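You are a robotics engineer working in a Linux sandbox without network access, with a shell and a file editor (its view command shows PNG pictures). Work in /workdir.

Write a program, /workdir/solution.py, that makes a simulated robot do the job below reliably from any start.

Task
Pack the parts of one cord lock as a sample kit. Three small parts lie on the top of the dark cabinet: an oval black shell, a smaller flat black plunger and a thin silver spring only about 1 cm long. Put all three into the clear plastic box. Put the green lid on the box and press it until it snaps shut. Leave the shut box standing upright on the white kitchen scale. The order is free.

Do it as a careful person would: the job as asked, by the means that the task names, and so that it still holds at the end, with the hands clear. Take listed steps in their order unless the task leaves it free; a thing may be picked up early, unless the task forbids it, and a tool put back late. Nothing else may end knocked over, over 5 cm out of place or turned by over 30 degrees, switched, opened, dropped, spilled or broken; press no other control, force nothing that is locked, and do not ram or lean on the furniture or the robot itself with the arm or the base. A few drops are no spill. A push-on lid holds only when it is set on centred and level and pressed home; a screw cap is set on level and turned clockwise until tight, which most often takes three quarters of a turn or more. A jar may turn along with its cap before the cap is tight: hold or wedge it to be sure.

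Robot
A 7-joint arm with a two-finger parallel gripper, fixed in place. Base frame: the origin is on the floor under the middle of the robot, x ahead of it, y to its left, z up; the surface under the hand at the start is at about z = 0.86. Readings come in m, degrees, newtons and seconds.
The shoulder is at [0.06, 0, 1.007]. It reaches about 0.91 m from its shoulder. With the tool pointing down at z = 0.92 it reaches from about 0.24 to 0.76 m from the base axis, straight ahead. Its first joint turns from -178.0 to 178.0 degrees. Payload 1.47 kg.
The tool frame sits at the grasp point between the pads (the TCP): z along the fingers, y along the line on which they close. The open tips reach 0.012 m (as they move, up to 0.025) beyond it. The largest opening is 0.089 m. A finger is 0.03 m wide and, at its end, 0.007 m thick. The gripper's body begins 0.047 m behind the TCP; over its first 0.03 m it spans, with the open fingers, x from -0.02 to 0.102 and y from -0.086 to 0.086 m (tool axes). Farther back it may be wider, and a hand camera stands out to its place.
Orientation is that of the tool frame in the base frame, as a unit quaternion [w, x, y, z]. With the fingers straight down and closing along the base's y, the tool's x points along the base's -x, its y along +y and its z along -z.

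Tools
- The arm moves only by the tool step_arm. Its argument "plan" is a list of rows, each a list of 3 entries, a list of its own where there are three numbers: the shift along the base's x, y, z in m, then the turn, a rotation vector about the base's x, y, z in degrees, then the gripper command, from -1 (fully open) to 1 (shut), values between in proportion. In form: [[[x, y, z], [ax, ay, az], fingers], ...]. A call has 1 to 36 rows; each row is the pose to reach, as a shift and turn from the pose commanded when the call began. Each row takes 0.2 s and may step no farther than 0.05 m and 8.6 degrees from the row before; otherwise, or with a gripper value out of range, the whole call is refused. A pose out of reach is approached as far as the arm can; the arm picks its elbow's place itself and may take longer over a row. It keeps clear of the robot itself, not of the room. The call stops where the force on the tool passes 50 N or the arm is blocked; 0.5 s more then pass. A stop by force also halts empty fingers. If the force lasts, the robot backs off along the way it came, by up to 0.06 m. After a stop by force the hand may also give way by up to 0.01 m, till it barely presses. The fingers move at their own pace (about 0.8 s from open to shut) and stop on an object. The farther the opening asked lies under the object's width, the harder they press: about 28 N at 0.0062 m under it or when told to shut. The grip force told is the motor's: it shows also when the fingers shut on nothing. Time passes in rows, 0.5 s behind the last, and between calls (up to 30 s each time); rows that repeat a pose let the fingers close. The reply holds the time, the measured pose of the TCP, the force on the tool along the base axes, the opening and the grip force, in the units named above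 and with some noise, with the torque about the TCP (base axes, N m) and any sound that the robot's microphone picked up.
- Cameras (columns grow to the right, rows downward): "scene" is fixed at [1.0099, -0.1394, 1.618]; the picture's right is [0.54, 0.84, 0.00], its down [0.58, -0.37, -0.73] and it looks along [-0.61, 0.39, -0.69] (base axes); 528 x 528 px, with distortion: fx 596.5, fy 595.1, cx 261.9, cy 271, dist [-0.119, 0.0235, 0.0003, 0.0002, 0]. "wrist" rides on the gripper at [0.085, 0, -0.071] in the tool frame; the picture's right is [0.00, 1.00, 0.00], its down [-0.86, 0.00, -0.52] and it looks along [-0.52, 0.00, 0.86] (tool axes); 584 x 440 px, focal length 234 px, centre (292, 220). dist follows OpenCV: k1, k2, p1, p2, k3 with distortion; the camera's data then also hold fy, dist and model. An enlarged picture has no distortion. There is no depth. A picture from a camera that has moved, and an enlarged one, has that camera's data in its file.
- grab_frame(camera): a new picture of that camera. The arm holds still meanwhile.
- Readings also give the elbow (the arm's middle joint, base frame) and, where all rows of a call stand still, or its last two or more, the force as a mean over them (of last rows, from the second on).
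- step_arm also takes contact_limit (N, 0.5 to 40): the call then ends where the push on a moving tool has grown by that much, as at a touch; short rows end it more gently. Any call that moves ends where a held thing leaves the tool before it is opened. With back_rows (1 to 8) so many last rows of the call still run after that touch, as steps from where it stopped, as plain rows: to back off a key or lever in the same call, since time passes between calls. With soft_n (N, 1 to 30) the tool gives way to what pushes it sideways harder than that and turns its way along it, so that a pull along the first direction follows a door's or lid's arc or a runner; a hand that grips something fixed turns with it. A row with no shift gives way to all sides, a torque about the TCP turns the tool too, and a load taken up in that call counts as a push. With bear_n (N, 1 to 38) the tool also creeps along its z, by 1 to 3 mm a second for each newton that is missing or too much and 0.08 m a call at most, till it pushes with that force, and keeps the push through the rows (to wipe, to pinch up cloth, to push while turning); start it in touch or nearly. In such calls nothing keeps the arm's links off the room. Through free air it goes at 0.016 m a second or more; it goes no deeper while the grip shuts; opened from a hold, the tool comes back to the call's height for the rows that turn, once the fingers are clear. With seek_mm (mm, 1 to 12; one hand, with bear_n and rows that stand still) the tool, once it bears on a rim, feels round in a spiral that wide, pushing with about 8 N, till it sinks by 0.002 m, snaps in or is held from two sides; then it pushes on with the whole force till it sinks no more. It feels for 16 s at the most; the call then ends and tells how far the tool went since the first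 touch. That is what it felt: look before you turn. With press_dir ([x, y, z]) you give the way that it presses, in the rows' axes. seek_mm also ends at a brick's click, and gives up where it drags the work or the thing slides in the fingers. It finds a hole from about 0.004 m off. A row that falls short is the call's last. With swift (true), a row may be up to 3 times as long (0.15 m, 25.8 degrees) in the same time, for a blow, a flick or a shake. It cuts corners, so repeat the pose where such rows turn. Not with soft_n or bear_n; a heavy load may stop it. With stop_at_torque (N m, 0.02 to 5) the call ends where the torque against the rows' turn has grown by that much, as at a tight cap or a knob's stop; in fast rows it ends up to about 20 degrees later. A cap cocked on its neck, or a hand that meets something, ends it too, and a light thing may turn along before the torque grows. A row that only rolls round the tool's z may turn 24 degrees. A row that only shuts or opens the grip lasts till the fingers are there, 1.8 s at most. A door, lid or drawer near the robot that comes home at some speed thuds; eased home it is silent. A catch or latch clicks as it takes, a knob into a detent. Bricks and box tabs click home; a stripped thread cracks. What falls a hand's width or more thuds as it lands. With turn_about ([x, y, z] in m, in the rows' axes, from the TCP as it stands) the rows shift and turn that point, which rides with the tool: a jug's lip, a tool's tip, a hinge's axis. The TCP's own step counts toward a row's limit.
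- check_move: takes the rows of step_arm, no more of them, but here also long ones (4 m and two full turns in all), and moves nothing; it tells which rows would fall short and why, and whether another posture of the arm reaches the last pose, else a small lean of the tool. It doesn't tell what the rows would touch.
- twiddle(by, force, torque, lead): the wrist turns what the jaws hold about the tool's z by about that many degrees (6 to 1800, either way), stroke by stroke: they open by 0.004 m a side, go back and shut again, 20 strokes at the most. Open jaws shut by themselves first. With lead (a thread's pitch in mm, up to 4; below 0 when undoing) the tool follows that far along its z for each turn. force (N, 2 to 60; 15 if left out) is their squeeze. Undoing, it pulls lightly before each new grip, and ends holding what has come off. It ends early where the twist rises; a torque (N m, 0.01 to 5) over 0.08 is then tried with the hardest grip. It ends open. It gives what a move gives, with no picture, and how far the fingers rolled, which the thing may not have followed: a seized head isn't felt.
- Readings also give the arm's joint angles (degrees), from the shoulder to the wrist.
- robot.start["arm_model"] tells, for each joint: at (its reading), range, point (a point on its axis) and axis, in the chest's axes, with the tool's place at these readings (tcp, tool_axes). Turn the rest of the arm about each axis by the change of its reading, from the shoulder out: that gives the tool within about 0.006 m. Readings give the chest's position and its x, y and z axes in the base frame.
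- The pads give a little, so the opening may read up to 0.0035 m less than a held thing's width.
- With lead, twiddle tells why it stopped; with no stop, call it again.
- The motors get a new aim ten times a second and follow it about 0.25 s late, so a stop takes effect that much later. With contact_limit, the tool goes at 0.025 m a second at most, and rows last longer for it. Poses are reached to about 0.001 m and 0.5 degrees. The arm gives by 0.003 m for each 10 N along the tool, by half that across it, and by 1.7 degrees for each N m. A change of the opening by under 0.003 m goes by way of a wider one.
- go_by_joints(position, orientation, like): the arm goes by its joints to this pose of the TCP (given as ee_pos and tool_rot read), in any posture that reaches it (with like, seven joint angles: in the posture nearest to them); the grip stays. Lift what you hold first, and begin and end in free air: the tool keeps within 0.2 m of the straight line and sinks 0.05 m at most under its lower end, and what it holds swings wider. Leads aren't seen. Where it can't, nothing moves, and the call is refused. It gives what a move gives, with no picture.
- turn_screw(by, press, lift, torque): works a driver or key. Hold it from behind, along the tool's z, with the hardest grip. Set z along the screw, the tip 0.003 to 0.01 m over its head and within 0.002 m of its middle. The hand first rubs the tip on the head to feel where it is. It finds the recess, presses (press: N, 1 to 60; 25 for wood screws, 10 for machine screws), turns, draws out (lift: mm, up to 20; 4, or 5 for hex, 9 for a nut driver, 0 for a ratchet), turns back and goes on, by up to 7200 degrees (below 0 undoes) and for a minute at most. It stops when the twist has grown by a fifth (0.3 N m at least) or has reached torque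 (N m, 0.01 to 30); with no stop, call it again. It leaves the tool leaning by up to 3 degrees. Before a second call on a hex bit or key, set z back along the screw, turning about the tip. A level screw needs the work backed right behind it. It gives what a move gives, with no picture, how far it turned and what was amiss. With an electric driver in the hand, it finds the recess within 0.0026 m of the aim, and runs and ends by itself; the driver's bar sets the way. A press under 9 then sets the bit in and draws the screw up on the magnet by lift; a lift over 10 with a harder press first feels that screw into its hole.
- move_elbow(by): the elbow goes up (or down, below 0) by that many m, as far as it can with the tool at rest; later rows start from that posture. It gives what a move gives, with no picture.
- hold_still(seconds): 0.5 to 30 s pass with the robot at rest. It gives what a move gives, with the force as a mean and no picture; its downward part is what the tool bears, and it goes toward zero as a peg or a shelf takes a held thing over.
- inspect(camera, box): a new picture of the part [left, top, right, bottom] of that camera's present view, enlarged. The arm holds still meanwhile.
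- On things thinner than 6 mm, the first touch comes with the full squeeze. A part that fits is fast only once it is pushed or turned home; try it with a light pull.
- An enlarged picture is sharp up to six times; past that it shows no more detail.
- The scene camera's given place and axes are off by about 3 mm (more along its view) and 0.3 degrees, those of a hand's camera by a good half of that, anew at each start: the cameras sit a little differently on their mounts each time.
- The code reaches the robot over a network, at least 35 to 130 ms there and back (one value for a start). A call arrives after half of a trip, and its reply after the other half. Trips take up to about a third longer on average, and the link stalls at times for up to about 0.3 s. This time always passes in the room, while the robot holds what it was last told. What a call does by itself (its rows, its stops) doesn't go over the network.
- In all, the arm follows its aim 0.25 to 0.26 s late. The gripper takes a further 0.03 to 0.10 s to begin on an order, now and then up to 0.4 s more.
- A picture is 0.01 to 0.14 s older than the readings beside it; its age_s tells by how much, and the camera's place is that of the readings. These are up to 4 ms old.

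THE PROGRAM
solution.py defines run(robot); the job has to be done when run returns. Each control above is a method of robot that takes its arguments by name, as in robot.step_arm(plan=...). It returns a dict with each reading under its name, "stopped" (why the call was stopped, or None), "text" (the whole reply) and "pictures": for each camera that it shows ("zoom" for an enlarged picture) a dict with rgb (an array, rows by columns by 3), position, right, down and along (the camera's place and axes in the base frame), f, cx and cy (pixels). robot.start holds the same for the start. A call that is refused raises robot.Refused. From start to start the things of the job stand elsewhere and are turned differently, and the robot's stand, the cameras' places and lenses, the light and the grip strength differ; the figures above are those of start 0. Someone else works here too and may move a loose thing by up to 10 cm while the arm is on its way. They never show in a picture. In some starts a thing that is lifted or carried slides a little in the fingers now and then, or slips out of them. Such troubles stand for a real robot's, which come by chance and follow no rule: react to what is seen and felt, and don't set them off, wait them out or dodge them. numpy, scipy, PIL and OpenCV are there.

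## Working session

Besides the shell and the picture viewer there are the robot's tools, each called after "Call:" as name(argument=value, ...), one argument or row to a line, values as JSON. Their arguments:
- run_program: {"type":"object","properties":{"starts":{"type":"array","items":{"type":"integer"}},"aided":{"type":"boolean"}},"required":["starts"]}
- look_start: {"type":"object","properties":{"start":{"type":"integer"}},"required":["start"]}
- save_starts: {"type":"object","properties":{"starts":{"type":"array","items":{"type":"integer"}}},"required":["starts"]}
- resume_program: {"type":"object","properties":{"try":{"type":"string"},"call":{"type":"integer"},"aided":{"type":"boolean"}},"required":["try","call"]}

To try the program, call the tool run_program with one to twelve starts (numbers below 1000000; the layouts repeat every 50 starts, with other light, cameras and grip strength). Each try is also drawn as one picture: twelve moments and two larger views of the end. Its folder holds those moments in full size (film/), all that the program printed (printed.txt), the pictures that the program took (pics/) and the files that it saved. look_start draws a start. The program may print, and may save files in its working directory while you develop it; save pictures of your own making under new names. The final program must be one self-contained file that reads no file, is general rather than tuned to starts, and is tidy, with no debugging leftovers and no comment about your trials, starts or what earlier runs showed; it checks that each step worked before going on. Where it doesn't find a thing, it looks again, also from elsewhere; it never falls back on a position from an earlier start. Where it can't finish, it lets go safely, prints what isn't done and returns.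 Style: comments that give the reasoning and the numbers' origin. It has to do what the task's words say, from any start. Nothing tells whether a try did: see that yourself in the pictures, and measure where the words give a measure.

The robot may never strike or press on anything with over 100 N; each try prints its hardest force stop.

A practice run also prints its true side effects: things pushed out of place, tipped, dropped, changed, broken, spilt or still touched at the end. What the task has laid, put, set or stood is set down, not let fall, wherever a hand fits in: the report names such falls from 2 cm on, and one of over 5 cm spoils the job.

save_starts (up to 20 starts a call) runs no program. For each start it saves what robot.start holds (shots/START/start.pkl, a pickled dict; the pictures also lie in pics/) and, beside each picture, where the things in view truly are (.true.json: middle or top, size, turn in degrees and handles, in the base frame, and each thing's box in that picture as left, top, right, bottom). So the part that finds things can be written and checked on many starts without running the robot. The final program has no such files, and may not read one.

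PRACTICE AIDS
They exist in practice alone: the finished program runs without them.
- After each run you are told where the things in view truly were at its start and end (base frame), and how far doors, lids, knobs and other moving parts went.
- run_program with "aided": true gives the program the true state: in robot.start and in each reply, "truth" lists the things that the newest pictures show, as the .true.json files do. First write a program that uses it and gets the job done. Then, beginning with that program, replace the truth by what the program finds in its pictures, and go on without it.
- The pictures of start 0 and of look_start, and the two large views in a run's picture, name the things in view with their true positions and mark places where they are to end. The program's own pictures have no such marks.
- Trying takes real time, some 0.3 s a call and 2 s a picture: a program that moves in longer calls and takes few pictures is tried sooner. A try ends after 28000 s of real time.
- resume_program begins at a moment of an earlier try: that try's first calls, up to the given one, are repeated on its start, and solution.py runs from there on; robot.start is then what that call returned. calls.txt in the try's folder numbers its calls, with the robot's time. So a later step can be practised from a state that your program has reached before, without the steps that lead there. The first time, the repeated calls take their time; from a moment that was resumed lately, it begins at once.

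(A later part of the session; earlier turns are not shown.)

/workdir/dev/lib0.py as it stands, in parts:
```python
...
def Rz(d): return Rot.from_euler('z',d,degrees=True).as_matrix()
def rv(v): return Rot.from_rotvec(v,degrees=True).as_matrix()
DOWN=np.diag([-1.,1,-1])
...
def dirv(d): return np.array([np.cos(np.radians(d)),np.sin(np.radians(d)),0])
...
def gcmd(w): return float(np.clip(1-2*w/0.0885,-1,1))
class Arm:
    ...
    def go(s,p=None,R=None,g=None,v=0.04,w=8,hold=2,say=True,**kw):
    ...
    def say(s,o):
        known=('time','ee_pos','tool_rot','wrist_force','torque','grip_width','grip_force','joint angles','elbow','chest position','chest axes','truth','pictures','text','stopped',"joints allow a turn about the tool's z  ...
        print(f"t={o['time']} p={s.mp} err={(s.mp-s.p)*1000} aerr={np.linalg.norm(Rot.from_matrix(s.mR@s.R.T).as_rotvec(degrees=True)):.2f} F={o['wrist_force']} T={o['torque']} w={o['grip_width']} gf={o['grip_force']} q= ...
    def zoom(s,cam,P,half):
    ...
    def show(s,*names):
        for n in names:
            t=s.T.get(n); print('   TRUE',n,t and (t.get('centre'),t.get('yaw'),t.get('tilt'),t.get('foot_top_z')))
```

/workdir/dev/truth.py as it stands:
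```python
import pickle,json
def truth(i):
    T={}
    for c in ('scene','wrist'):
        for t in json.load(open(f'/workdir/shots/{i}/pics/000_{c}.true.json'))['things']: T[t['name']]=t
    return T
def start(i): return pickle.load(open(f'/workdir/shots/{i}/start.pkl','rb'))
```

View /workdir/dev/m.png

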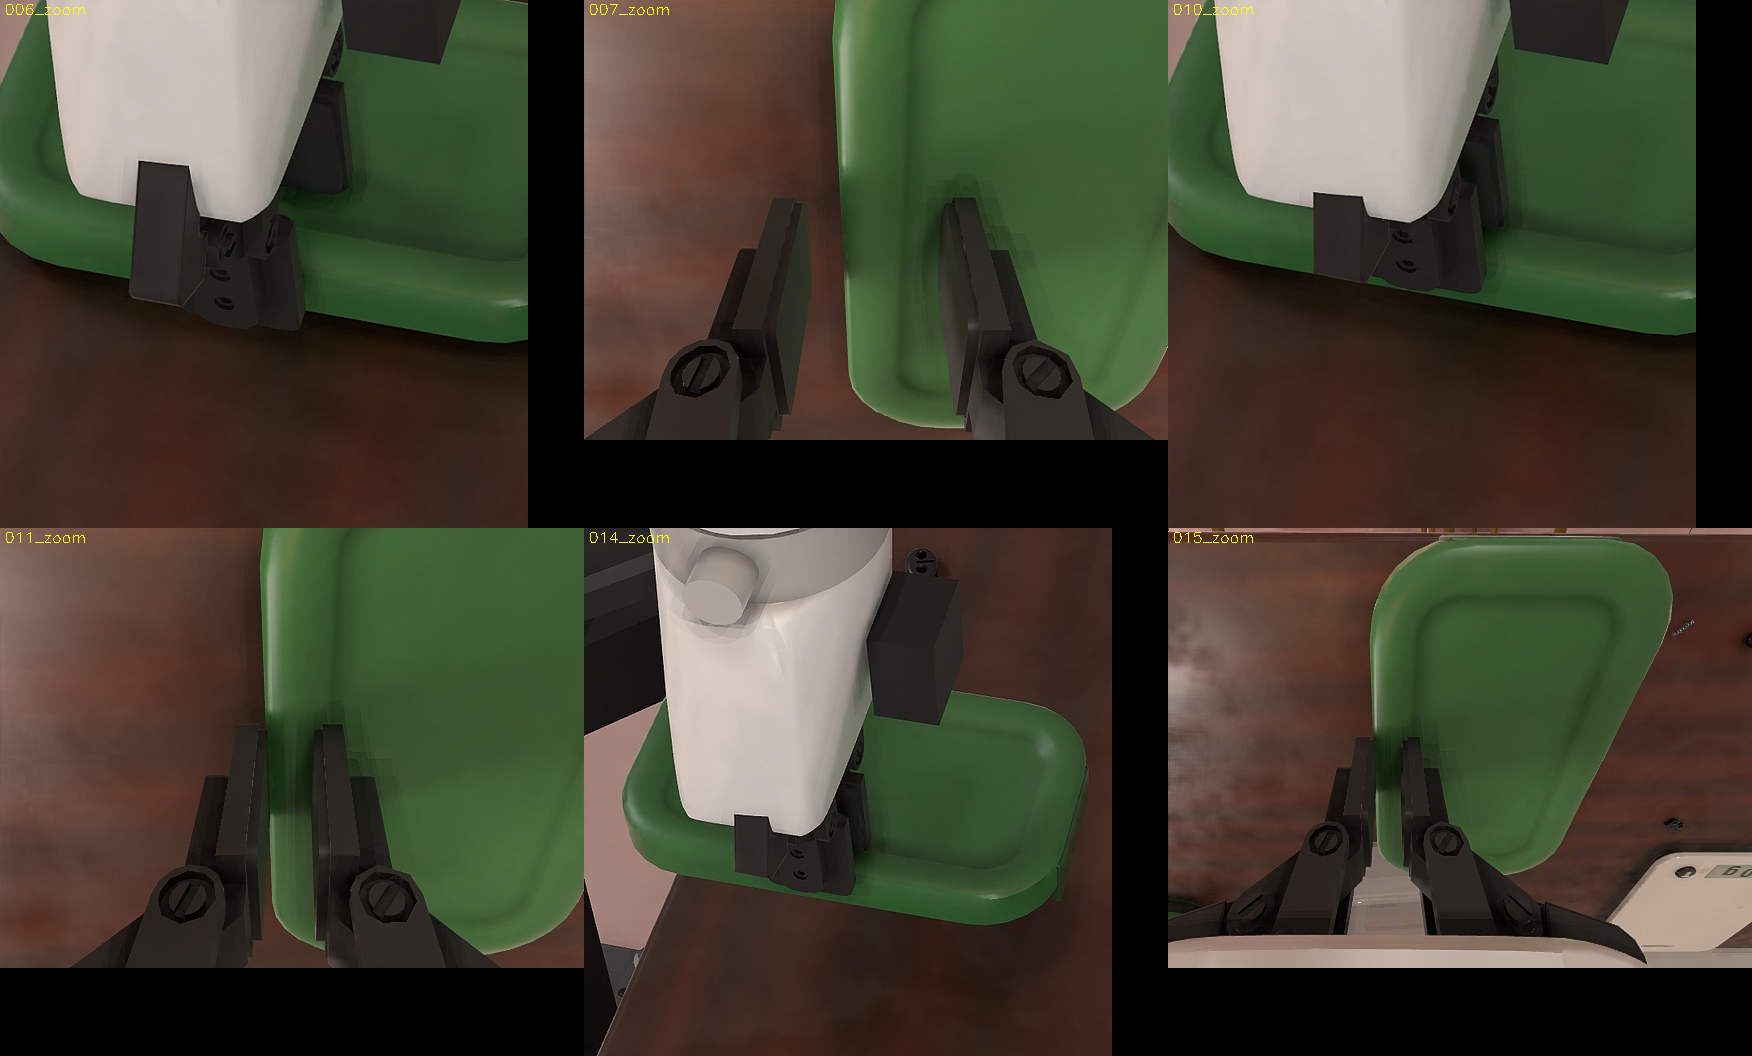

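```bash
cd /workdir/dev; python3 -c "
from truth import *
import numpy as np
for i in range(40):
    d=start(i);T=truth(i)
    r=lambda p: np.hypot(p[0]-.06,p[1])
    az=lambda p: np.degrees(np.arctan2(p[1],p[0]-.06))
    s=T['kitchen scale pan']['top']; b=T['spare lidded box']['centre']
    print(i,d['joint angles'],d['elbow'],'pan %.3f %.0f box %.3f %.0f'%(r(s),az(s),r(b),az(b)), [round(r(T[n]['centre']),2) for n in ('cord lock shell','cord lock plunger') if n in T], d['arm_model']['point'][0])
"
python3 -c "
from truth import *
import numpy as np
# everything in the scale's frame
for i in range(40):
    d=start(i);T=truth(i); s=T['kitchen scale pan']; a=np.radians(s['yaw']); R=np.array([[np.cos(a),np.sin(a)],[-np.sin(a),np.cos(a)]])
    f=lambda p:np.round(R@(np.array(p[:2])-s['top'][:2]),3).tolist()
    print(i,'robot',f([0.06,0]),*[(n[-6:],f(T[n]['centre'])) for n in ('spare lidded box','cord lock shell','cord lock plunger','lid','mug','vacuum flask') if n in T])
"
```

```text
0 [91.1, -39.6, -43.0, 88.5, -29.8, 119.1, -140.1] [0.0994, -0.1572, 1.2546] pan 0.670 51 box 0.622 21 [np.float64(0.33), np.float64(0.51)] [0.06, 0.0, 0.0]
1 [44.0, -21.1, 0.1, 94.7, 0.0, 106.4, -135.9] [0.019, -0.038, 1.2976] pan 0.604 57 box 0.716 33 [np.float64(0.52), np.float64(0.54)] [0.06, 0.0, 0.0]
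2 [-102.1, -41.8, 43.4, 94.7, 30.3, 115.0, 126.9] [0.1277, 0.1556, 1.2472] pan 0.648 -32 box 0.829 -58 [np.float64(0.7), np.float64(0.4)] [0.06, 0.0, 0.0]
3 [86.7, -33.5, -56.4, 99.6, -27.8, 99.3, -149.6] [0.0974, -0.14, 1.2662] pan 0.678 56 box 0.626 24 [np.float64(0.54), np.float64(0.59)] [0.06, 0.0, 0.0]
4 [75.7, -2.8, 1.3, 86.3, 0.1, 96.5, -103.0] [0.0674, 0.0376, 1.3027] pan 0.639 61 box 0.806 50 [np.float64(0.75), np.float64(0.5)] [0.06, 0.0, 0.0]
5 [55.5, -15.4, 2.6, 86.3, 0.7, 109.0, -121.7] [0.0439, -0.0216, 1.3024] pan 0.728 69 box 0.700 36 [np.float64(0.48), np.float64(0.56)] [0.06, 0.0, 0.0]
6 [95.9, -14.6, 0.3, 101.0, 0.1, 93.6, -83.9] [0.0611, -0.0233, 1.3036] pan 0.599 69 box 0.691 46 [np.float64(0.5), np.float64(0.44)] [0.06, 0.0, 0.0]
7 [-56.7, -10.7, 34.9, 93.2, 6.1, 95.4, 158.4] [0.0778, 0.0265, 1.302] pan 0.633 19 box 0.647 -11 [np.float64(0.31), np.float64(0.38)] [0.06, 0.0, 0.0]
8 [85.3, -39.9, -40.6, 106.4, -25.6, 104.5, -134.9] [0.0813, -0.1579, 1.2561] pan 0.651 66 box 0.770 39 [np.float64(0.57), np.float64(0.43)] [0.06, 0.0, 0.0]
9 [55.0, -5.2, 0.1, 85.5, 0.0, 99.8, -124.9] [0.0725, 0.0211, 1.303] pan 0.549 68 box 0.641 46 [np.float64(0.47)] [0.06, 0.0, 0.0]
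10 [75.8, -35.6, -33.4, 102.4, -19.6, 107.5, -138.5] [0.054, -0.1355, 1.2711] pan 0.557 66 box 0.774 48 [np.float64(0.52), np.float64(0.41)] [0.06, 0.0, 0.0]
11 [61.1, -20.0, -19.9, 91.7, -7.0, 107.1, -139.8] [0.0508, -0.0566, 1.3002] pan 0.618 65 box 0.660 48 [np.float64(0.43), np.float64(0.54)] [0.06, 0.0, 0.0]
12 [-98.4, -47.1, 42.9, 89.0, 36.6, 123.3, 136.1] [0.1218, 0.1788, 1.2358] pan 0.736 36 box 0.680 6 [np.float64(0.45), np.float64(0.5)] [0.06, 0.0, 0.0]
13 [94.6, -11.4, 0.1, 91.1, 0.0, 100.3, -85.2] [0.0571, -0.0081, 1.3057] pan 0.718 67 box 0.666 35 [np.float64(0.54), np.float64(0.36)] [0.06, 0.0, 0.0]
14 [-31.4, -6.2, -7.4, 83.8, -0.8, 102.4, 141.1] [0.0744, -0.0163, 1.3048] pan 0.633 -30 box 0.829 -54 [np.float64(0.41), np.float64(0.42)] [0.06, 0.0, 0.0]
15 [49.2, -0.8, 0.8, 87.8, 0.0, 93.0, -129.9] [0.0899, 0.0404, 1.3055] pan 0.696 61 box 0.810 48 [np.float64(0.51), np.float64(0.51)] [0.06, 0.0, 0.0]
16 [-86.4, -43.5, 42.7, 97.7, 30.7, 113.8, 140.9] [0.0856, 0.1761, 1.2455] pan 0.680 57 box 0.648 24 [np.float64(0.38), np.float64(0.38)] [0.06, 0.0, 0.0]
17 [50.8, -5.7, 0.7, 85.7, 0.1, 100.0, -128.5] [0.0733, 0.0167, 1.3042] pan 0.673 53 box 0.634 19 [np.float64(0.37), np.float64(0.42)] [0.06, 0.0, 0.0]
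18 [84.3, -34.9, -49.1, 100.2, -26.4, 102.9, -145.5] [0.0845, -0.1412, 1.2675] pan 0.678 72 box 0.784 56 [np.float64(0.55), np.float64(0.5)] [0.06, 0.0, 0.0]
19 [-39.5, -17.9, 9.6, 107.1, 2.9, 90.6, 149.7] [0.0355, 0.0328, 1.3021] pan 0.678 28 box 0.641 -8 [np.float64(0.41), np.float64(0.44)] [0.06, 0.0, 0.0]
20 [81.5, -17.4, 0.2, 106.9, 0.1, 90.4, -98.3] [0.0542, -0.0376, 1.3033] pan 0.599 64 box 0.661 40 [np.float64(0.52), np.float64(0.3)] [0.06, 0.0, 0.0]
21 [78.1, -9.6, 0.3, 88.9, 0.1, 100.6, -101.6] [0.0606, -0.0001, 1.3052] pan 0.609 65 box 0.732 38 [np.float64(0.38), np.float64(0.3)] [0.06, 0.0, 0.0]
22 [64.3, -36.9, -20.7, 104.2, -13.1, 110.3, -137.2] [0.015, -0.1312, 1.2704] pan 0.652 59 box 0.804 49 [np.float64(0.81), np.float64(0.43)] [0.06, 0.0, 0.0]
23 [59.7, -37.0, -15.9, 110.8, -9.8, 104.9, -135.6] [0.002, -0.1237, 1.2682] pan 0.672 53 box 0.632 14 [np.float64(0.43), np.float64(0.52)] [0.06, 0.0, 0.0]
24 [63.3, 0.3, -2.1, 72.6, 0.0, 107.1, -118.7] [0.084, 0.0443, 1.2991] pan 0.695 62 box 0.722 30 [np.float64(0.57), np.float64(0.32)] [0.06, 0.0, 0.0]
25 [74.5, -11.6, 1.0, 98.3, 0.2, 93.3, -104.5] [0.055, -0.0068, 1.3085] pan 0.696 68 box 0.776 57 [np.float64(0.79), np.float64(0.44)] [0.06, 0.0, 0.0]
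26 [93.6, -51.8, -42.2, 107.3, -34.7, 111.7, -130.1] [0.1075, -0.206, 1.2205] pan 0.603 68 box 0.768 47 [np.float64(0.43), np.float64(0.45)] [0.06, 0.0, 0.0]
27 [53.7, 2.6, 0.6, 85.5, -0.1, 91.8, -125.7] [0.0973, 0.0547, 1.2971] pan 0.596 69 box 0.484 44 [np.float64(0.5), np.float64(0.4)] [0.06, 0.0, 0.0]
28 [45.3, -5.2, 0.5, 82.6, 0.0, 102.6, -134.2] [0.0792, 0.0161, 1.3042] pan 0.549 68 box 0.722 45 [np.float64(0.51), np.float64(0.34)] [0.06, 0.0, 0.0]
29 [78.4, -24.8, -52.2, 93.6, -19.8, 101.4, -155.1] [0.08, -0.1005, 1.2864] pan 0.669 51 box 0.601 15 [np.float64(0.4), np.float64(0.39)] [0.06, 0.0, 0.0]
30 [83.5, -10.6, 1.4, 84.6, 0.3, 105.9, -95.2] [0.0565, -0.0021, 1.3051] pan 0.625 70 box 0.715 52 [np.float64(0.7), np.float64(0.46)] [0.06, 0.0, 0.0]
31 [-80.5, -43.0, 41.9, 105.3, 28.4, 107.2, 141.8] [0.0661, 0.1738, 1.2489] pan 0.671 52 box 0.638 20 [np.float64(0.34), np.float64(0.52)] [0.06, 0.0, 0.0]
32 [85.6, -38.9, -38.5, 101.6, -24.5, 109.0, -134.6] [0.0818, -0.152, 1.2622] pan 0.610 56 box 0.713 40 [np.float64(0.51), np.float64(0.62)] [0.06, 0.0, 0.0]
33 [86.7, -1.9, 0.5, 88.4, 0.0, 93.5, -92.7] [0.0612, 0.0412, 1.304] pan 0.604 68 box 0.700 53 [np.float64(0.48), np.float64(0.46)] [0.06, 0.0, 0.0]
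34 [84.8, -32.6, -38.1, 94.9, -20.8, 110.4, -136.2] [0.0818, -0.124, 1.2768] pan 0.652 59 box 0.798 47 [np.float64(0.67), np.float64(0.4)] [0.06, 0.0, 0.0]
35 [85.2, -2.1, 0.2, 88.2, 0.0, 93.9, -94.6] [0.0641, 0.0423, 1.3004] pan 0.553 67 box 0.451 32 [np.float64(0.39), np.float64(0.61)] [0.06, 0.0, 0.0]
36 [74.6, -13.1, 1.2, 90.3, 0.1, 102.7, -104.1] [0.0542, -0.0145, 1.3033] pan 0.639 53 box 0.628 26 [np.float64(0.37), np.float64(0.35)] [0.06, 0.0, 0.0]
37 [-54.7, -14.9, 0.1, 87.1, 0.0, 107.8, 125.3] [0.0461, 0.019, 1.3024] pan 0.676 16 box 0.769 2 [np.float64(0.54)] [0.06, 0.0, 0.0]
38 [54.7, 6.3, 1.0, 80.5, -0.1, 93.2, -124.3] [0.1082, 0.0691, 1.2912] pan 0.629 62 box 0.724 48 [np.float64(0.49), np.float64(0.39)] [0.06, 0.0, 0.0]
39 [44.4, -13.4, -5.2, 94.1, -1.2, 99.3, -140.9] [0.0516, -0.0147, 1.3027] pan 0.637 20 box 0.656 -12 [np.float64(0.37), np.float64(0.29)] [0.06, 0.0, 0.0]
0 robot [0.074, -0.665] ('ed box', [0.324, -0.096]) (' shell', [0.115, -0.339]) ('lunger', [0.078, -0.155]) ('lid', [0.31, -0.308])
1 robot [-0.327, -0.508] ('ed box', [0.277, -0.123]) (' shell', [0.151, -0.306]) ('lunger', [0.137, -0.225])
2 robot [-0.346, -0.548] ('ed box', [0.354, -0.103]) (' shell', [0.189, -0.099]) ('lunger', [-0.043, -0.28])
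3 robot [0.129, -0.665] ('ed box', [0.356, -0.082]) (' shell', [0.111, -0.127]) ('lunger', [0.223, -0.08]) ('lid', [0.31, -0.308]) ('mug', [0.68, -0.19])
4 robot [-0.311, -0.558] ('ed box', [0.202, 0.064]) (' shell', [0.394, -0.294]) ('lunger', [0.104, -0.283])
5 robot [0.295, -0.665] ('ed box', [0.404, 0.026]) (' shell', [-0.011, -0.291]) ('lunger', [0.064, -0.151]) ('lid', [0.31, -0.308])
6 robot [-0.217, -0.558] ('ed box', [0.264, -0.062]) (' shell', [0.09, -0.159]) ('lunger', [-0.022, -0.164])
7 robot [0.207, -0.598] ('ed box', [0.329, 0.037]) (' shell', [0.085, -0.312]) ('lunger', [0.134, -0.22]) ('lid', [0.31, -0.308]) ('mug', [0.68, -0.19]) (' flask', [0.637, 0.022])
8 robot [-0.26, -0.597] ('ed box', [0.339, -0.113]) (' shell', [0.117, -0.165]) ('lunger', [0.125, -0.404]) ('lid', [0.31, -0.308])
9 robot [-0.209, -0.508] ('ed box', [0.233, -0.044]) (' shell', [0.196, -0.272]) ('lid', [0.31, -0.308])
10 robot [-0.228, -0.508] ('ed box', [0.294, 0.063]) (' shell', [0.224, -0.253]) ('lunger', [0.097, -0.264]) ('lid', [0.31, -0.308])
11 robot [-0.265, -0.558] ('ed box', [0.175, -0.066]) (' shell', [0.099, -0.33]) ('lunger', [0.097, -0.164])
12 robot [0.429, -0.598] ('ed box', [0.353, 0.078]) (' shell', [0.297, -0.166]) ('lunger', [0.111, -0.215]) ('lid', [0.31, -0.308]) ('mug', [0.68, -0.19])
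13 robot [0.271, -0.665] ('ed box', [0.386, -0.01]) (' shell', [0.25, -0.128]) ('lunger', [0.132, -0.337])
14 robot [-0.32, -0.546] ('ed box', [0.351, -0.059]) (' shell', [-0.023, -0.258]) ('lunger', [0.034, -0.324])
15 robot [-0.338, -0.608] ('ed box', [0.204, -0.006]) (' shell', [0.115, -0.365]) ('lunger', [0.03, -0.262]) ('lid', [0.31, -0.308])
16 robot [0.139, -0.665] ('ed box', [0.374, -0.062]) (' shell', [0.229, -0.293]) ('lunger', [0.197, -0.286]) ('lid', [0.31, -0.308])
17 robot [0.098, -0.666] ('ed box', [0.371, -0.094]) (' shell', [0.198, -0.313]) ('lunger', [0.019, -0.258]) ('lid', [0.31, -0.308])
18 robot [-0.21, -0.645] ('ed box', [0.226, 0.007]) (' shell', [0.221, -0.301]) ('lunger', [0.16, -0.311]) ('lid', [0.31, -0.308])
19 robot [0.32, -0.598] ('ed box', [0.409, 0.037]) (' shell', [0.328, -0.192]) ('lunger', [-0.022, -0.324]) ('lid', [0.31, -0.308]) ('mug', [0.68, -0.19]) (' flask', [0.65, 0.022])
20 robot [-0.26, -0.54] ('ed box', [0.244, -0.112]) (' shell', [0.089, -0.155]) ('lunger', [-0.045, -0.337])
21 robot [-0.26, -0.551] ('ed box', [0.319, -0.103]) (' shell', [0.063, -0.349]) ('lunger', [-0.002, -0.39])
22 robot [-0.338, -0.558] ('ed box', [0.185, 0.052]) (' shell', [0.329, -0.102]) ('lunger', [0.013, -0.312])
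23 robot [0.091, -0.665] ('ed box', [0.415, -0.122]) (' shell', [0.071, -0.24]) ('lunger', [0.24, -0.17]) ('lid', [0.31, -0.308])
24 robot [0.199, -0.666] ('ed box', [0.39, 0.03]) (' shell', [-0.059, -0.156]) ('lunger', [0.097, -0.363]) ('lid', [0.31, -0.308])
25 robot [-0.26, -0.646] ('ed box', [0.163, 0.004]) (' shell', [0.274, -0.067]) ('lunger', [-0.014, -0.287])
26 robot [-0.229, -0.558] ('ed box', [0.298, 0.0]) (' shell', [0.004, -0.194]) ('lunger', [0.067, -0.22]) ('lid', [0.31, -0.308])
27 robot [-0.21, -0.558] ('ed box', [0.137, -0.221]) (' shell', [0.236, -0.326]) ('lunger', [0.124, -0.334]) ('lid', [0.31, -0.308])
28 robot [-0.209, -0.508] ('ed box', [0.303, 0.001]) (' shell', [0.218, -0.233]) ('lunger', [-0.016, -0.226]) ('lid', [0.31, -0.308])
29 robot [0.073, -0.665] ('ed box', [0.376, -0.147]) (' shell', [0.235, -0.303]) ('lunger', [0.093, -0.274]) ('lid', [0.31, -0.308])
30 robot [-0.21, -0.589] ('ed box', [0.234, -0.029]) (' shell', [0.392, -0.228]) ('lunger', [0.015, -0.19])
31 robot [0.087, -0.665] ('ed box', [0.352, -0.085]) (' shell', [0.097, -0.325]) ('lunger', [-0.143, -0.204]) ('lid', [0.31, -0.308])
32 robot [-0.337, -0.508] ('ed box', [0.213, -0.054]) (' shell', [0.143, -0.349]) ('lunger', [0.199, -0.188])
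33 robot [-0.23, -0.558] ('ed box', [0.192, 0.0]) (' shell', [0.197, -0.348]) ('lunger', [0.101, -0.242])
34 robot [-0.337, -0.558] ('ed box', [0.204, 0.028]) (' shell', [0.126, -0.077]) ('lunger', [-0.106, -0.232])
35 robot [-0.218, -0.508] ('ed box', [0.164, -0.269]) (' shell', [0.061, -0.229]) ('lunger', [0.253, -0.123])
36 robot [-0.388, -0.508] ('ed box', [0.178, -0.235]) (' shell', [-0.074, -0.317]) ('lunger', [-0.081, -0.342])
37 robot [-0.327, -0.592] ('ed box', [0.193, -0.026]) (' shell', [0.162, -0.361])
38 robot [-0.291, -0.558] ('ed box', [0.196, -0.022]) (' shell', [0.065, -0.217]) ('lunger', [-0.031, -0.267]) ('lid', [0.31, -0.308])
39 robot [0.22, -0.598] ('ed box', [0.358, 0.043]) (' shell', [0.022, -0.288]) ('lunger', [0.144, -0.322]) ('lid', [0.31, -0.308])
```

```bash
cd /workdir/dev; cat > ortho0.py <<'E'
from truth import *
import numpy as np, cv2
def proj(c,P):
    q=P-c['position']; z=q@c['along']; x=q@c['right']/z; y=q@c['down']/z
    if 'dist' in c:
        k1,k2,p1,p2,k3=c['dist']; r2=x*x+y*y; k=1+k1*r2+k2*r2*r2+k3*r2**3
        x,y=x*k+2*p1*x*y+p2*(r2+2*x*x),y*k+p1*(r2+2*y*y)+2*p2*x*y
    return c['f']*x+c['cx'],c.get('fy',c['f'])*y+c['cy']
ims=[]
for i in [0,1,3,4,8,12,14,18,19,21,22,24,27,28,35,37]:
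    d=start(i);T=truth(i); s=T['kitchen scale pan']; a=np.radians(s['yaw'])
    X,Y=np.meshgrid(np.arange(-0.25,0.8,0.002),np.arange(0.2,-0.5,-0.002))
    P=np.stack([s['top'][0]+X*np.cos(a)-Y*np.sin(a),s['top'][1]+X*np.sin(a)+Y*np.cos(a),X*0+0.86],-1)
    u,v=proj(d['pictures']['scene'],P)
    im=cv2.remap(d['pictures']['scene']['rgb'][...,::-1].copy(),u.astype('f4'),v.astype('f4'),1)
    for y in (0.1,-0.4): cv2.line(im,(0,int((0.2-y)/0.002)),(525,int((0.2-y)/0.002)),(0,255,255),1)
    for x in (-0.1,0.7): cv2.line(im,(int((x+0.25)/0.002),0),(int((x+0.25)/0.002),350),(0,255,255),1)
    cv2.putText(im,str(i),(5,20),0,0.7,(0,255,255),2); ims.append(im)
cv2.imwrite('m.png',np.vstack([np.hstack(ims[r:r+4]) for r in range(0,16,4)]))
E
python3 ortho0.py
```

```text
(no output)
```

View /workdir/dev/m.png

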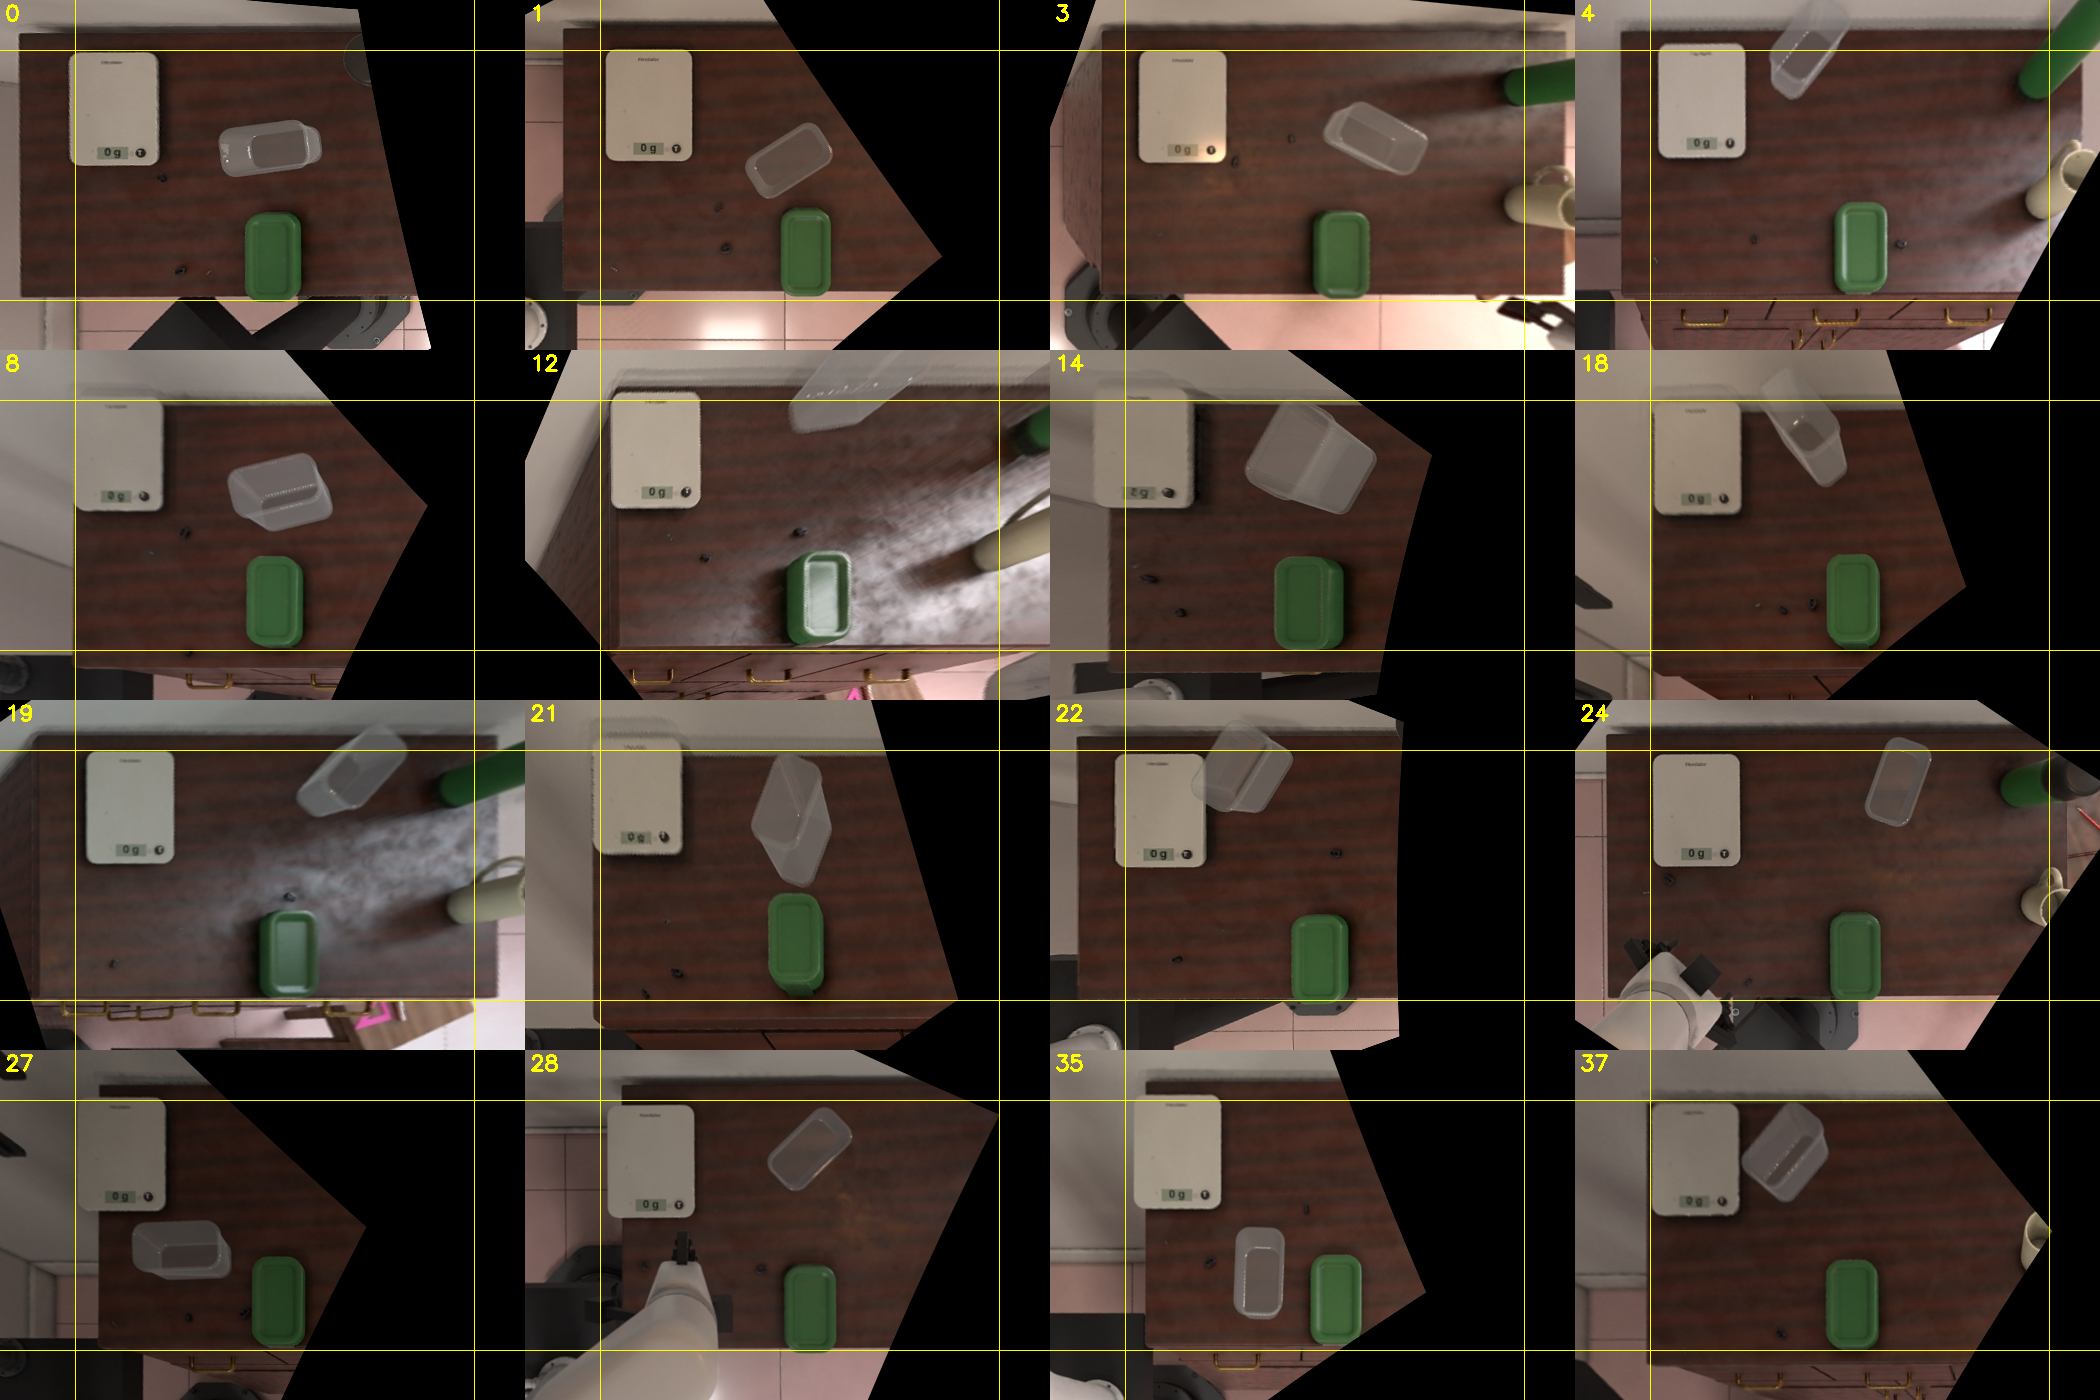

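```bash
cd /workdir; cat >> dev/lib0.py <<'E'
S0=np.array([0.06,0,1.007])
def az(p): return np.degrees(np.arctan2(p[1],p[0]-0.06))
def wrap(a): return (a+180)%360-180
def ori(th,tilt=0): return Rz(th-180)@DOWN@rv([0,tilt,0])
def travel(a,p,th,tilt=0,g=None,**kw):
    x=a.R[:,0]; t0=np.degrees(np.arctan2(x[1],x[0])); ref=az(a.p)-a.last['joint angles'][6]; t0=ref+wrap(t0-ref)
    t1=az(p)+wrap(th-az(p)); n=int(abs(t1-t0)//150)+1; p0=a.p.copy()
    for i in range(1,n+1): o=a.go(p0+(np.array(p)-p0)*i/n,ori(t0+(t1-t0)*i/n,tilt),g,**kw)
    return o
E
cat > dev/e3.py <<'E'
def run(robot):
    a=Arm(robot); B=a.T['spare lidded box']; c=np.array(B['centre']); yaw=B['yaw']; u=dirv(yaw); v=dirv(yaw+90)
    S=a.T['kitchen scale pan']; sc=np.array(S['top']); sx=dirv(S['yaw']); sy=dirv(S['yaw']+90)
    P=c+v*0.042; th=yaw-180
    travel(a,[P[0],P[1],1.05],th,g=gcmd(0.035))
    a.zoom('wrist',c,0.12)
    a.go([P[0],P[1],0.925],v=0.02,hold=3)
    a.go(g=1,hold=4); a.show('spare lidded box'); a.zoom('scene',c,0.1); a.zoom('wrist',c,0.1)
    a.go(a.p+Z*0.04,v=0.01); a.show('spare lidded box')
    a.zoom('scene',c+Z*0.04,0.1)
    Q=sc-sy*0.02; P=Q-sy*0.042
    travel(a,[P[0],P[1],0.965],S['yaw'],v=0.025)
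    a.go([P[0],P[1],0.93],v=0.001,contact_limit=2,hold=0); a.show('spare lidded box')
    a.go(g=gcmd(0.035),hold=3); a.go(a.p+Z*0.06,v=0.02); a.zoom('scene',Q,0.12); a.show('spare lidded box')
    L=a.T['lid']; c=np.array(L['centre']); yaw=L['yaw']; v=dirv(yaw+90)
    P=c-v*0.042
    travel(a,[P[0],P[1],1.0],yaw,g=gcmd(0.03)) if 0 else None
    P=c+v*0.042
    travel(a,[P[0],P[1],1.0],yaw+180-360,g=gcmd(0.03)) if 0 else None
    P=c-v*0.042
    travel(a,[P[0],P[1],1.0],yaw,g=gcmd(0.03))
    a.go([P[0],P[1],0.92],v=0.02,hold=3)
    a.go([P[0],P[1],0.895],v=0.001,contact_limit=1.5,hold=0)
    a.go(a.p+Z*0.0005); a.go(g=1,hold=4)
    a.go([P[0],P[1],1.0],v=0.01); a.zoom('wrist',c+Z*0.1,0.1); a.show('lid')
    off=a.mR.T@(np.array(a.T['lid']['centre'])-a.mp); print('off',off)
    B=a.T['spare lidded box']; th=S['yaw']+wrap(2*(B['yaw']-S['yaw']))/2
    P=np.array(B['centre'])-ori(th)@off
    travel(a,[P[0],P[1],0.995],th,v=0.025,hold=4); a.show('lid','spare lidded box')
    a.zoom('scene',Q+Z*0.06,0.12); a.zoom('wrist',Q+Z*0.06,0.1)
    a.go([P[0],P[1],0.95],v=0.001,contact_limit=2,hold=0); a.show('lid','spare lidded box')
    a.zoom('scene',Q+Z*0.06,0.12)
    a.go(g=gcmd(0.03),hold=3); a.go(a.p+Z*0.02,v=0.01); a.show('lid','spare lidded box')
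    c=np.array(a.T['lid']['centre'])
    a.go([c[0],c[1],a.p[2]],g=1,hold=4)
    a.go(a.p-Z*0.035,v=0.001,contact_limit=2,hold=0)
    for i in range(16):
        o=a.go(a.p-Z*0.001,v=0.001,hold=2); a.show('lid')
        if abs(o['wrist_force'][2])>42 or o['stopped']: break
    a.zoom('scene',Q+Z*0.06,0.12)
    a.go(a.p+Z*0.05,v=0.01); a.zoom('scene',Q+Z*0.06,0.12);  a.show('lid','spare lidded box')
E
cat dev/lib0.py dev/e3.py > solution.py
```

```text
(no output)
```

Call:
run_program(
  starts=[0],
  aided=true,
)

```text
start 0: the program ran to its end; ended at 86 s after 49 calls; force stops 0; side effects: none; picture: runs/007_start0/film.png
truly, at the start (base frame, m): cord lock shell middle [0.32, 0.202, 0.863], turned 152.0 degrees; spare lidded box middle [0.639, 0.226, 0.89], turned 142.0 degrees; cord lock plunger middle [0.424, 0.358, 0.862], turned 102.0 degrees; kitchen scale pan top [0.478, 0.523, 0.878], turned -45.0 degrees; lid middle [0.479, 0.086, 0.878], turned 45.0 degrees
truly, at the end (base frame, m): cord lock shell middle [0.32, 0.202, 0.863], turned 152.0 degrees; spare lidded box middle [0.46, 0.507, 0.908], turned 135.0 degrees; cord lock plunger middle [0.424, 0.358, 0.862], turned 102.0 degrees; lid middle [0.46, 0.507, 0.939], turned -45.0 degrees; kitchen scale middle [0.465, 0.51, 0.869], turned -45.0 degrees; kitchen scale tare button middle [0.443, 0.411, 0.879], slid to -0.0 (shut 0.0, open 0.002)
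truly, parts that move: kitchen scale tare button slides from 0 (shut) to 2 (open) mm: -0 at the start, -0 to -0 on the way, -0 at the end; middle cabinet drawer slides from 0 (shut) to 320 (open) mm: 0 at the start, 0 to 0 on the way, 0 at the end; right cabinet drawer slides from 0 (shut) to 320 (open) mm: 0 at the start, 0 to 0 on the way, 0 at the end; left cabinet drawer slides from 0 (shut) to 320 (open) mm: 0 at the start, 0 to 0 on the way, 0 at the end
77 0.9672] err=[0.7 0.7 8.4] aerr=0.41 F=[-2.5, -1.9, 14.0] T=[-0.06, 0.08, -0.03] w=0.0003 gf=22.2 q=[81.5, 48.8, -55.8, 62.7, 38.7, 85.6, 78.8] stop= {'mean force': [-2.93, -1.57, 13.04]}
   TRUE lid ([0.461, 0.507, 0.939], -45.0, 0, [0.93, 0.947])
t=75.1 p=[0.4617 0.5077 0.9672] err=[0.7 0.7 9.4] aerr=0.41 F=[-0.6, 0.8, 12.0] T=[0.01, -0.02, 0.02] w=0.0003 gf=21.9 q=[81.7, 48.6, -55.9, 63.1, 38.7, 85.3, 78.7] stop= {'mean force': [-0.61, 0.03, 11.98]}
   TRUE lid ([0.461, 0.507, 0.939], -45.0, 0, [0.93, 0.947])
t=76.5 p=[0.4617 0.5077 0.9671] err=[ 0.7  0.7 10.3] aerr=0.51 F=[-1.2, 0.6, 14.6] T=[-0.03, 0.0, -0.03] w=0.0003 gf=22.1 q=[81.8, 48.6, -55.9, 63.2, 38.7, 85.1, 78.7] stop= {'mean force': [-1.33, -0.49, 15.06]}
   TRUE lid ([0.461, 0.507, 0.938], -45.0, 0, [0.93, 0.947])
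t=77.8 p=[0.4617 0.5076 0.9671] err=[ 0.7  0.6 11.3] aerr=0.86 F=[-0.7, 0.9, 16.0] T=[0.03, -0.02, 0.01] w=0.0003 gf=22.0 q=[82.1, 48.3, -56.0, 63.8, 38.6, 84.6, 78.6] stop= {'mean force': [-0.37, 0.98, 16.14]}
   TRUE lid ([0.461, 0.507, 0.938], -45.0, 0, [0.93, 0.947])
t=79.2 p=[0.4618 0.5077 0.9671] err=[ 0.8  0.7 12.3] aerr=0.64 F=[-0.7, -1.5, 16.8] T=[-0.03, 0.02, 0.02] w=0.0003 gf=22.2 q=[81.9, 48.5, -55.9, 63.4, 38.6, 84.9, 78.7] stop= {'mean force': [-0.64, -1.46, 16.27]}
   TRUE lid ([0.462, 0.507, 0.938], -45.0, 0, [0.93, 0.947])
t=80.6 p=[0.4619 0.5078 0.967 ] err=[ 0.9  0.8 13.2] aerr=0.75 F=[-1.3, -1.4, 18.6] T=[-0.03, 0.03, -0.01] w=0.0003 gf=21.9 q=[81.9, 48.5, -55.9, 63.4, 38.6, 84.8, 78.7] stop= {'mean force': [-0.92, -1.41, 17.39]}
   TRUE lid ([0.462, 0.508, 0.938], -45.0, 0, [0.93, 0.947])
t=81.9 p=[0.4618 0.5078 0.967 ] err=[ 0.8  0.8 14.2] aerr=0.89 F=[0.0, 0.0, 17.2] T=[0.0, 0.01, 0.03] w=0.0003 gf=22.3 q=[82.2, 48.3, -56.0, 63.9, 38.6, 84.4, 78.6] stop= {'mean force': [-0.4, -0.36, 18.15]}
   TRUE lid ([0.462, 0.508, 0.938], -45.0, 0, [0.93, 0.947])
t=83.3 p=[0.462  0.5079 0.967 ] err=[ 1.   0.9 15.2] aerr=0.79 F=[-1.2, -2.2, 19.7] T=[-0.12, 0.04, 0.02] w=0.0003 gf=22.5 q=[82.0, 48.4, -55.9, 63.6, 38.6, 84.7, 78.7] stop= {'mean force': [-1.75, -1.99, 19.81]}
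   TRUE lid ([0.462, 0.508, 0.938], -45.0, 0, [0.93, 0.947])
t=85.5 p=[0.4606 0.5061 1.0013] err=[-0.4 -0.9 -0.5] aerr=0.14 F=[0.0, 0.5, 0.5] T=[-0.02, -0.01, -0.02] w=0.0003 gf=22.3 q=[78.5, 47.9, -54.7, 56.3, 37.3, 91.0, 80.6] stop= {'mean force': [0.12, 0.04, 0.16]}
   TRUE lid ([0.46, 0.507, 0.939], -45.0, 0, [0.93, 0.947])
   TRUE spare lidded box ([0.46, 0.507, 0.908], 135.0, 0, [0.878, 0.939])
```

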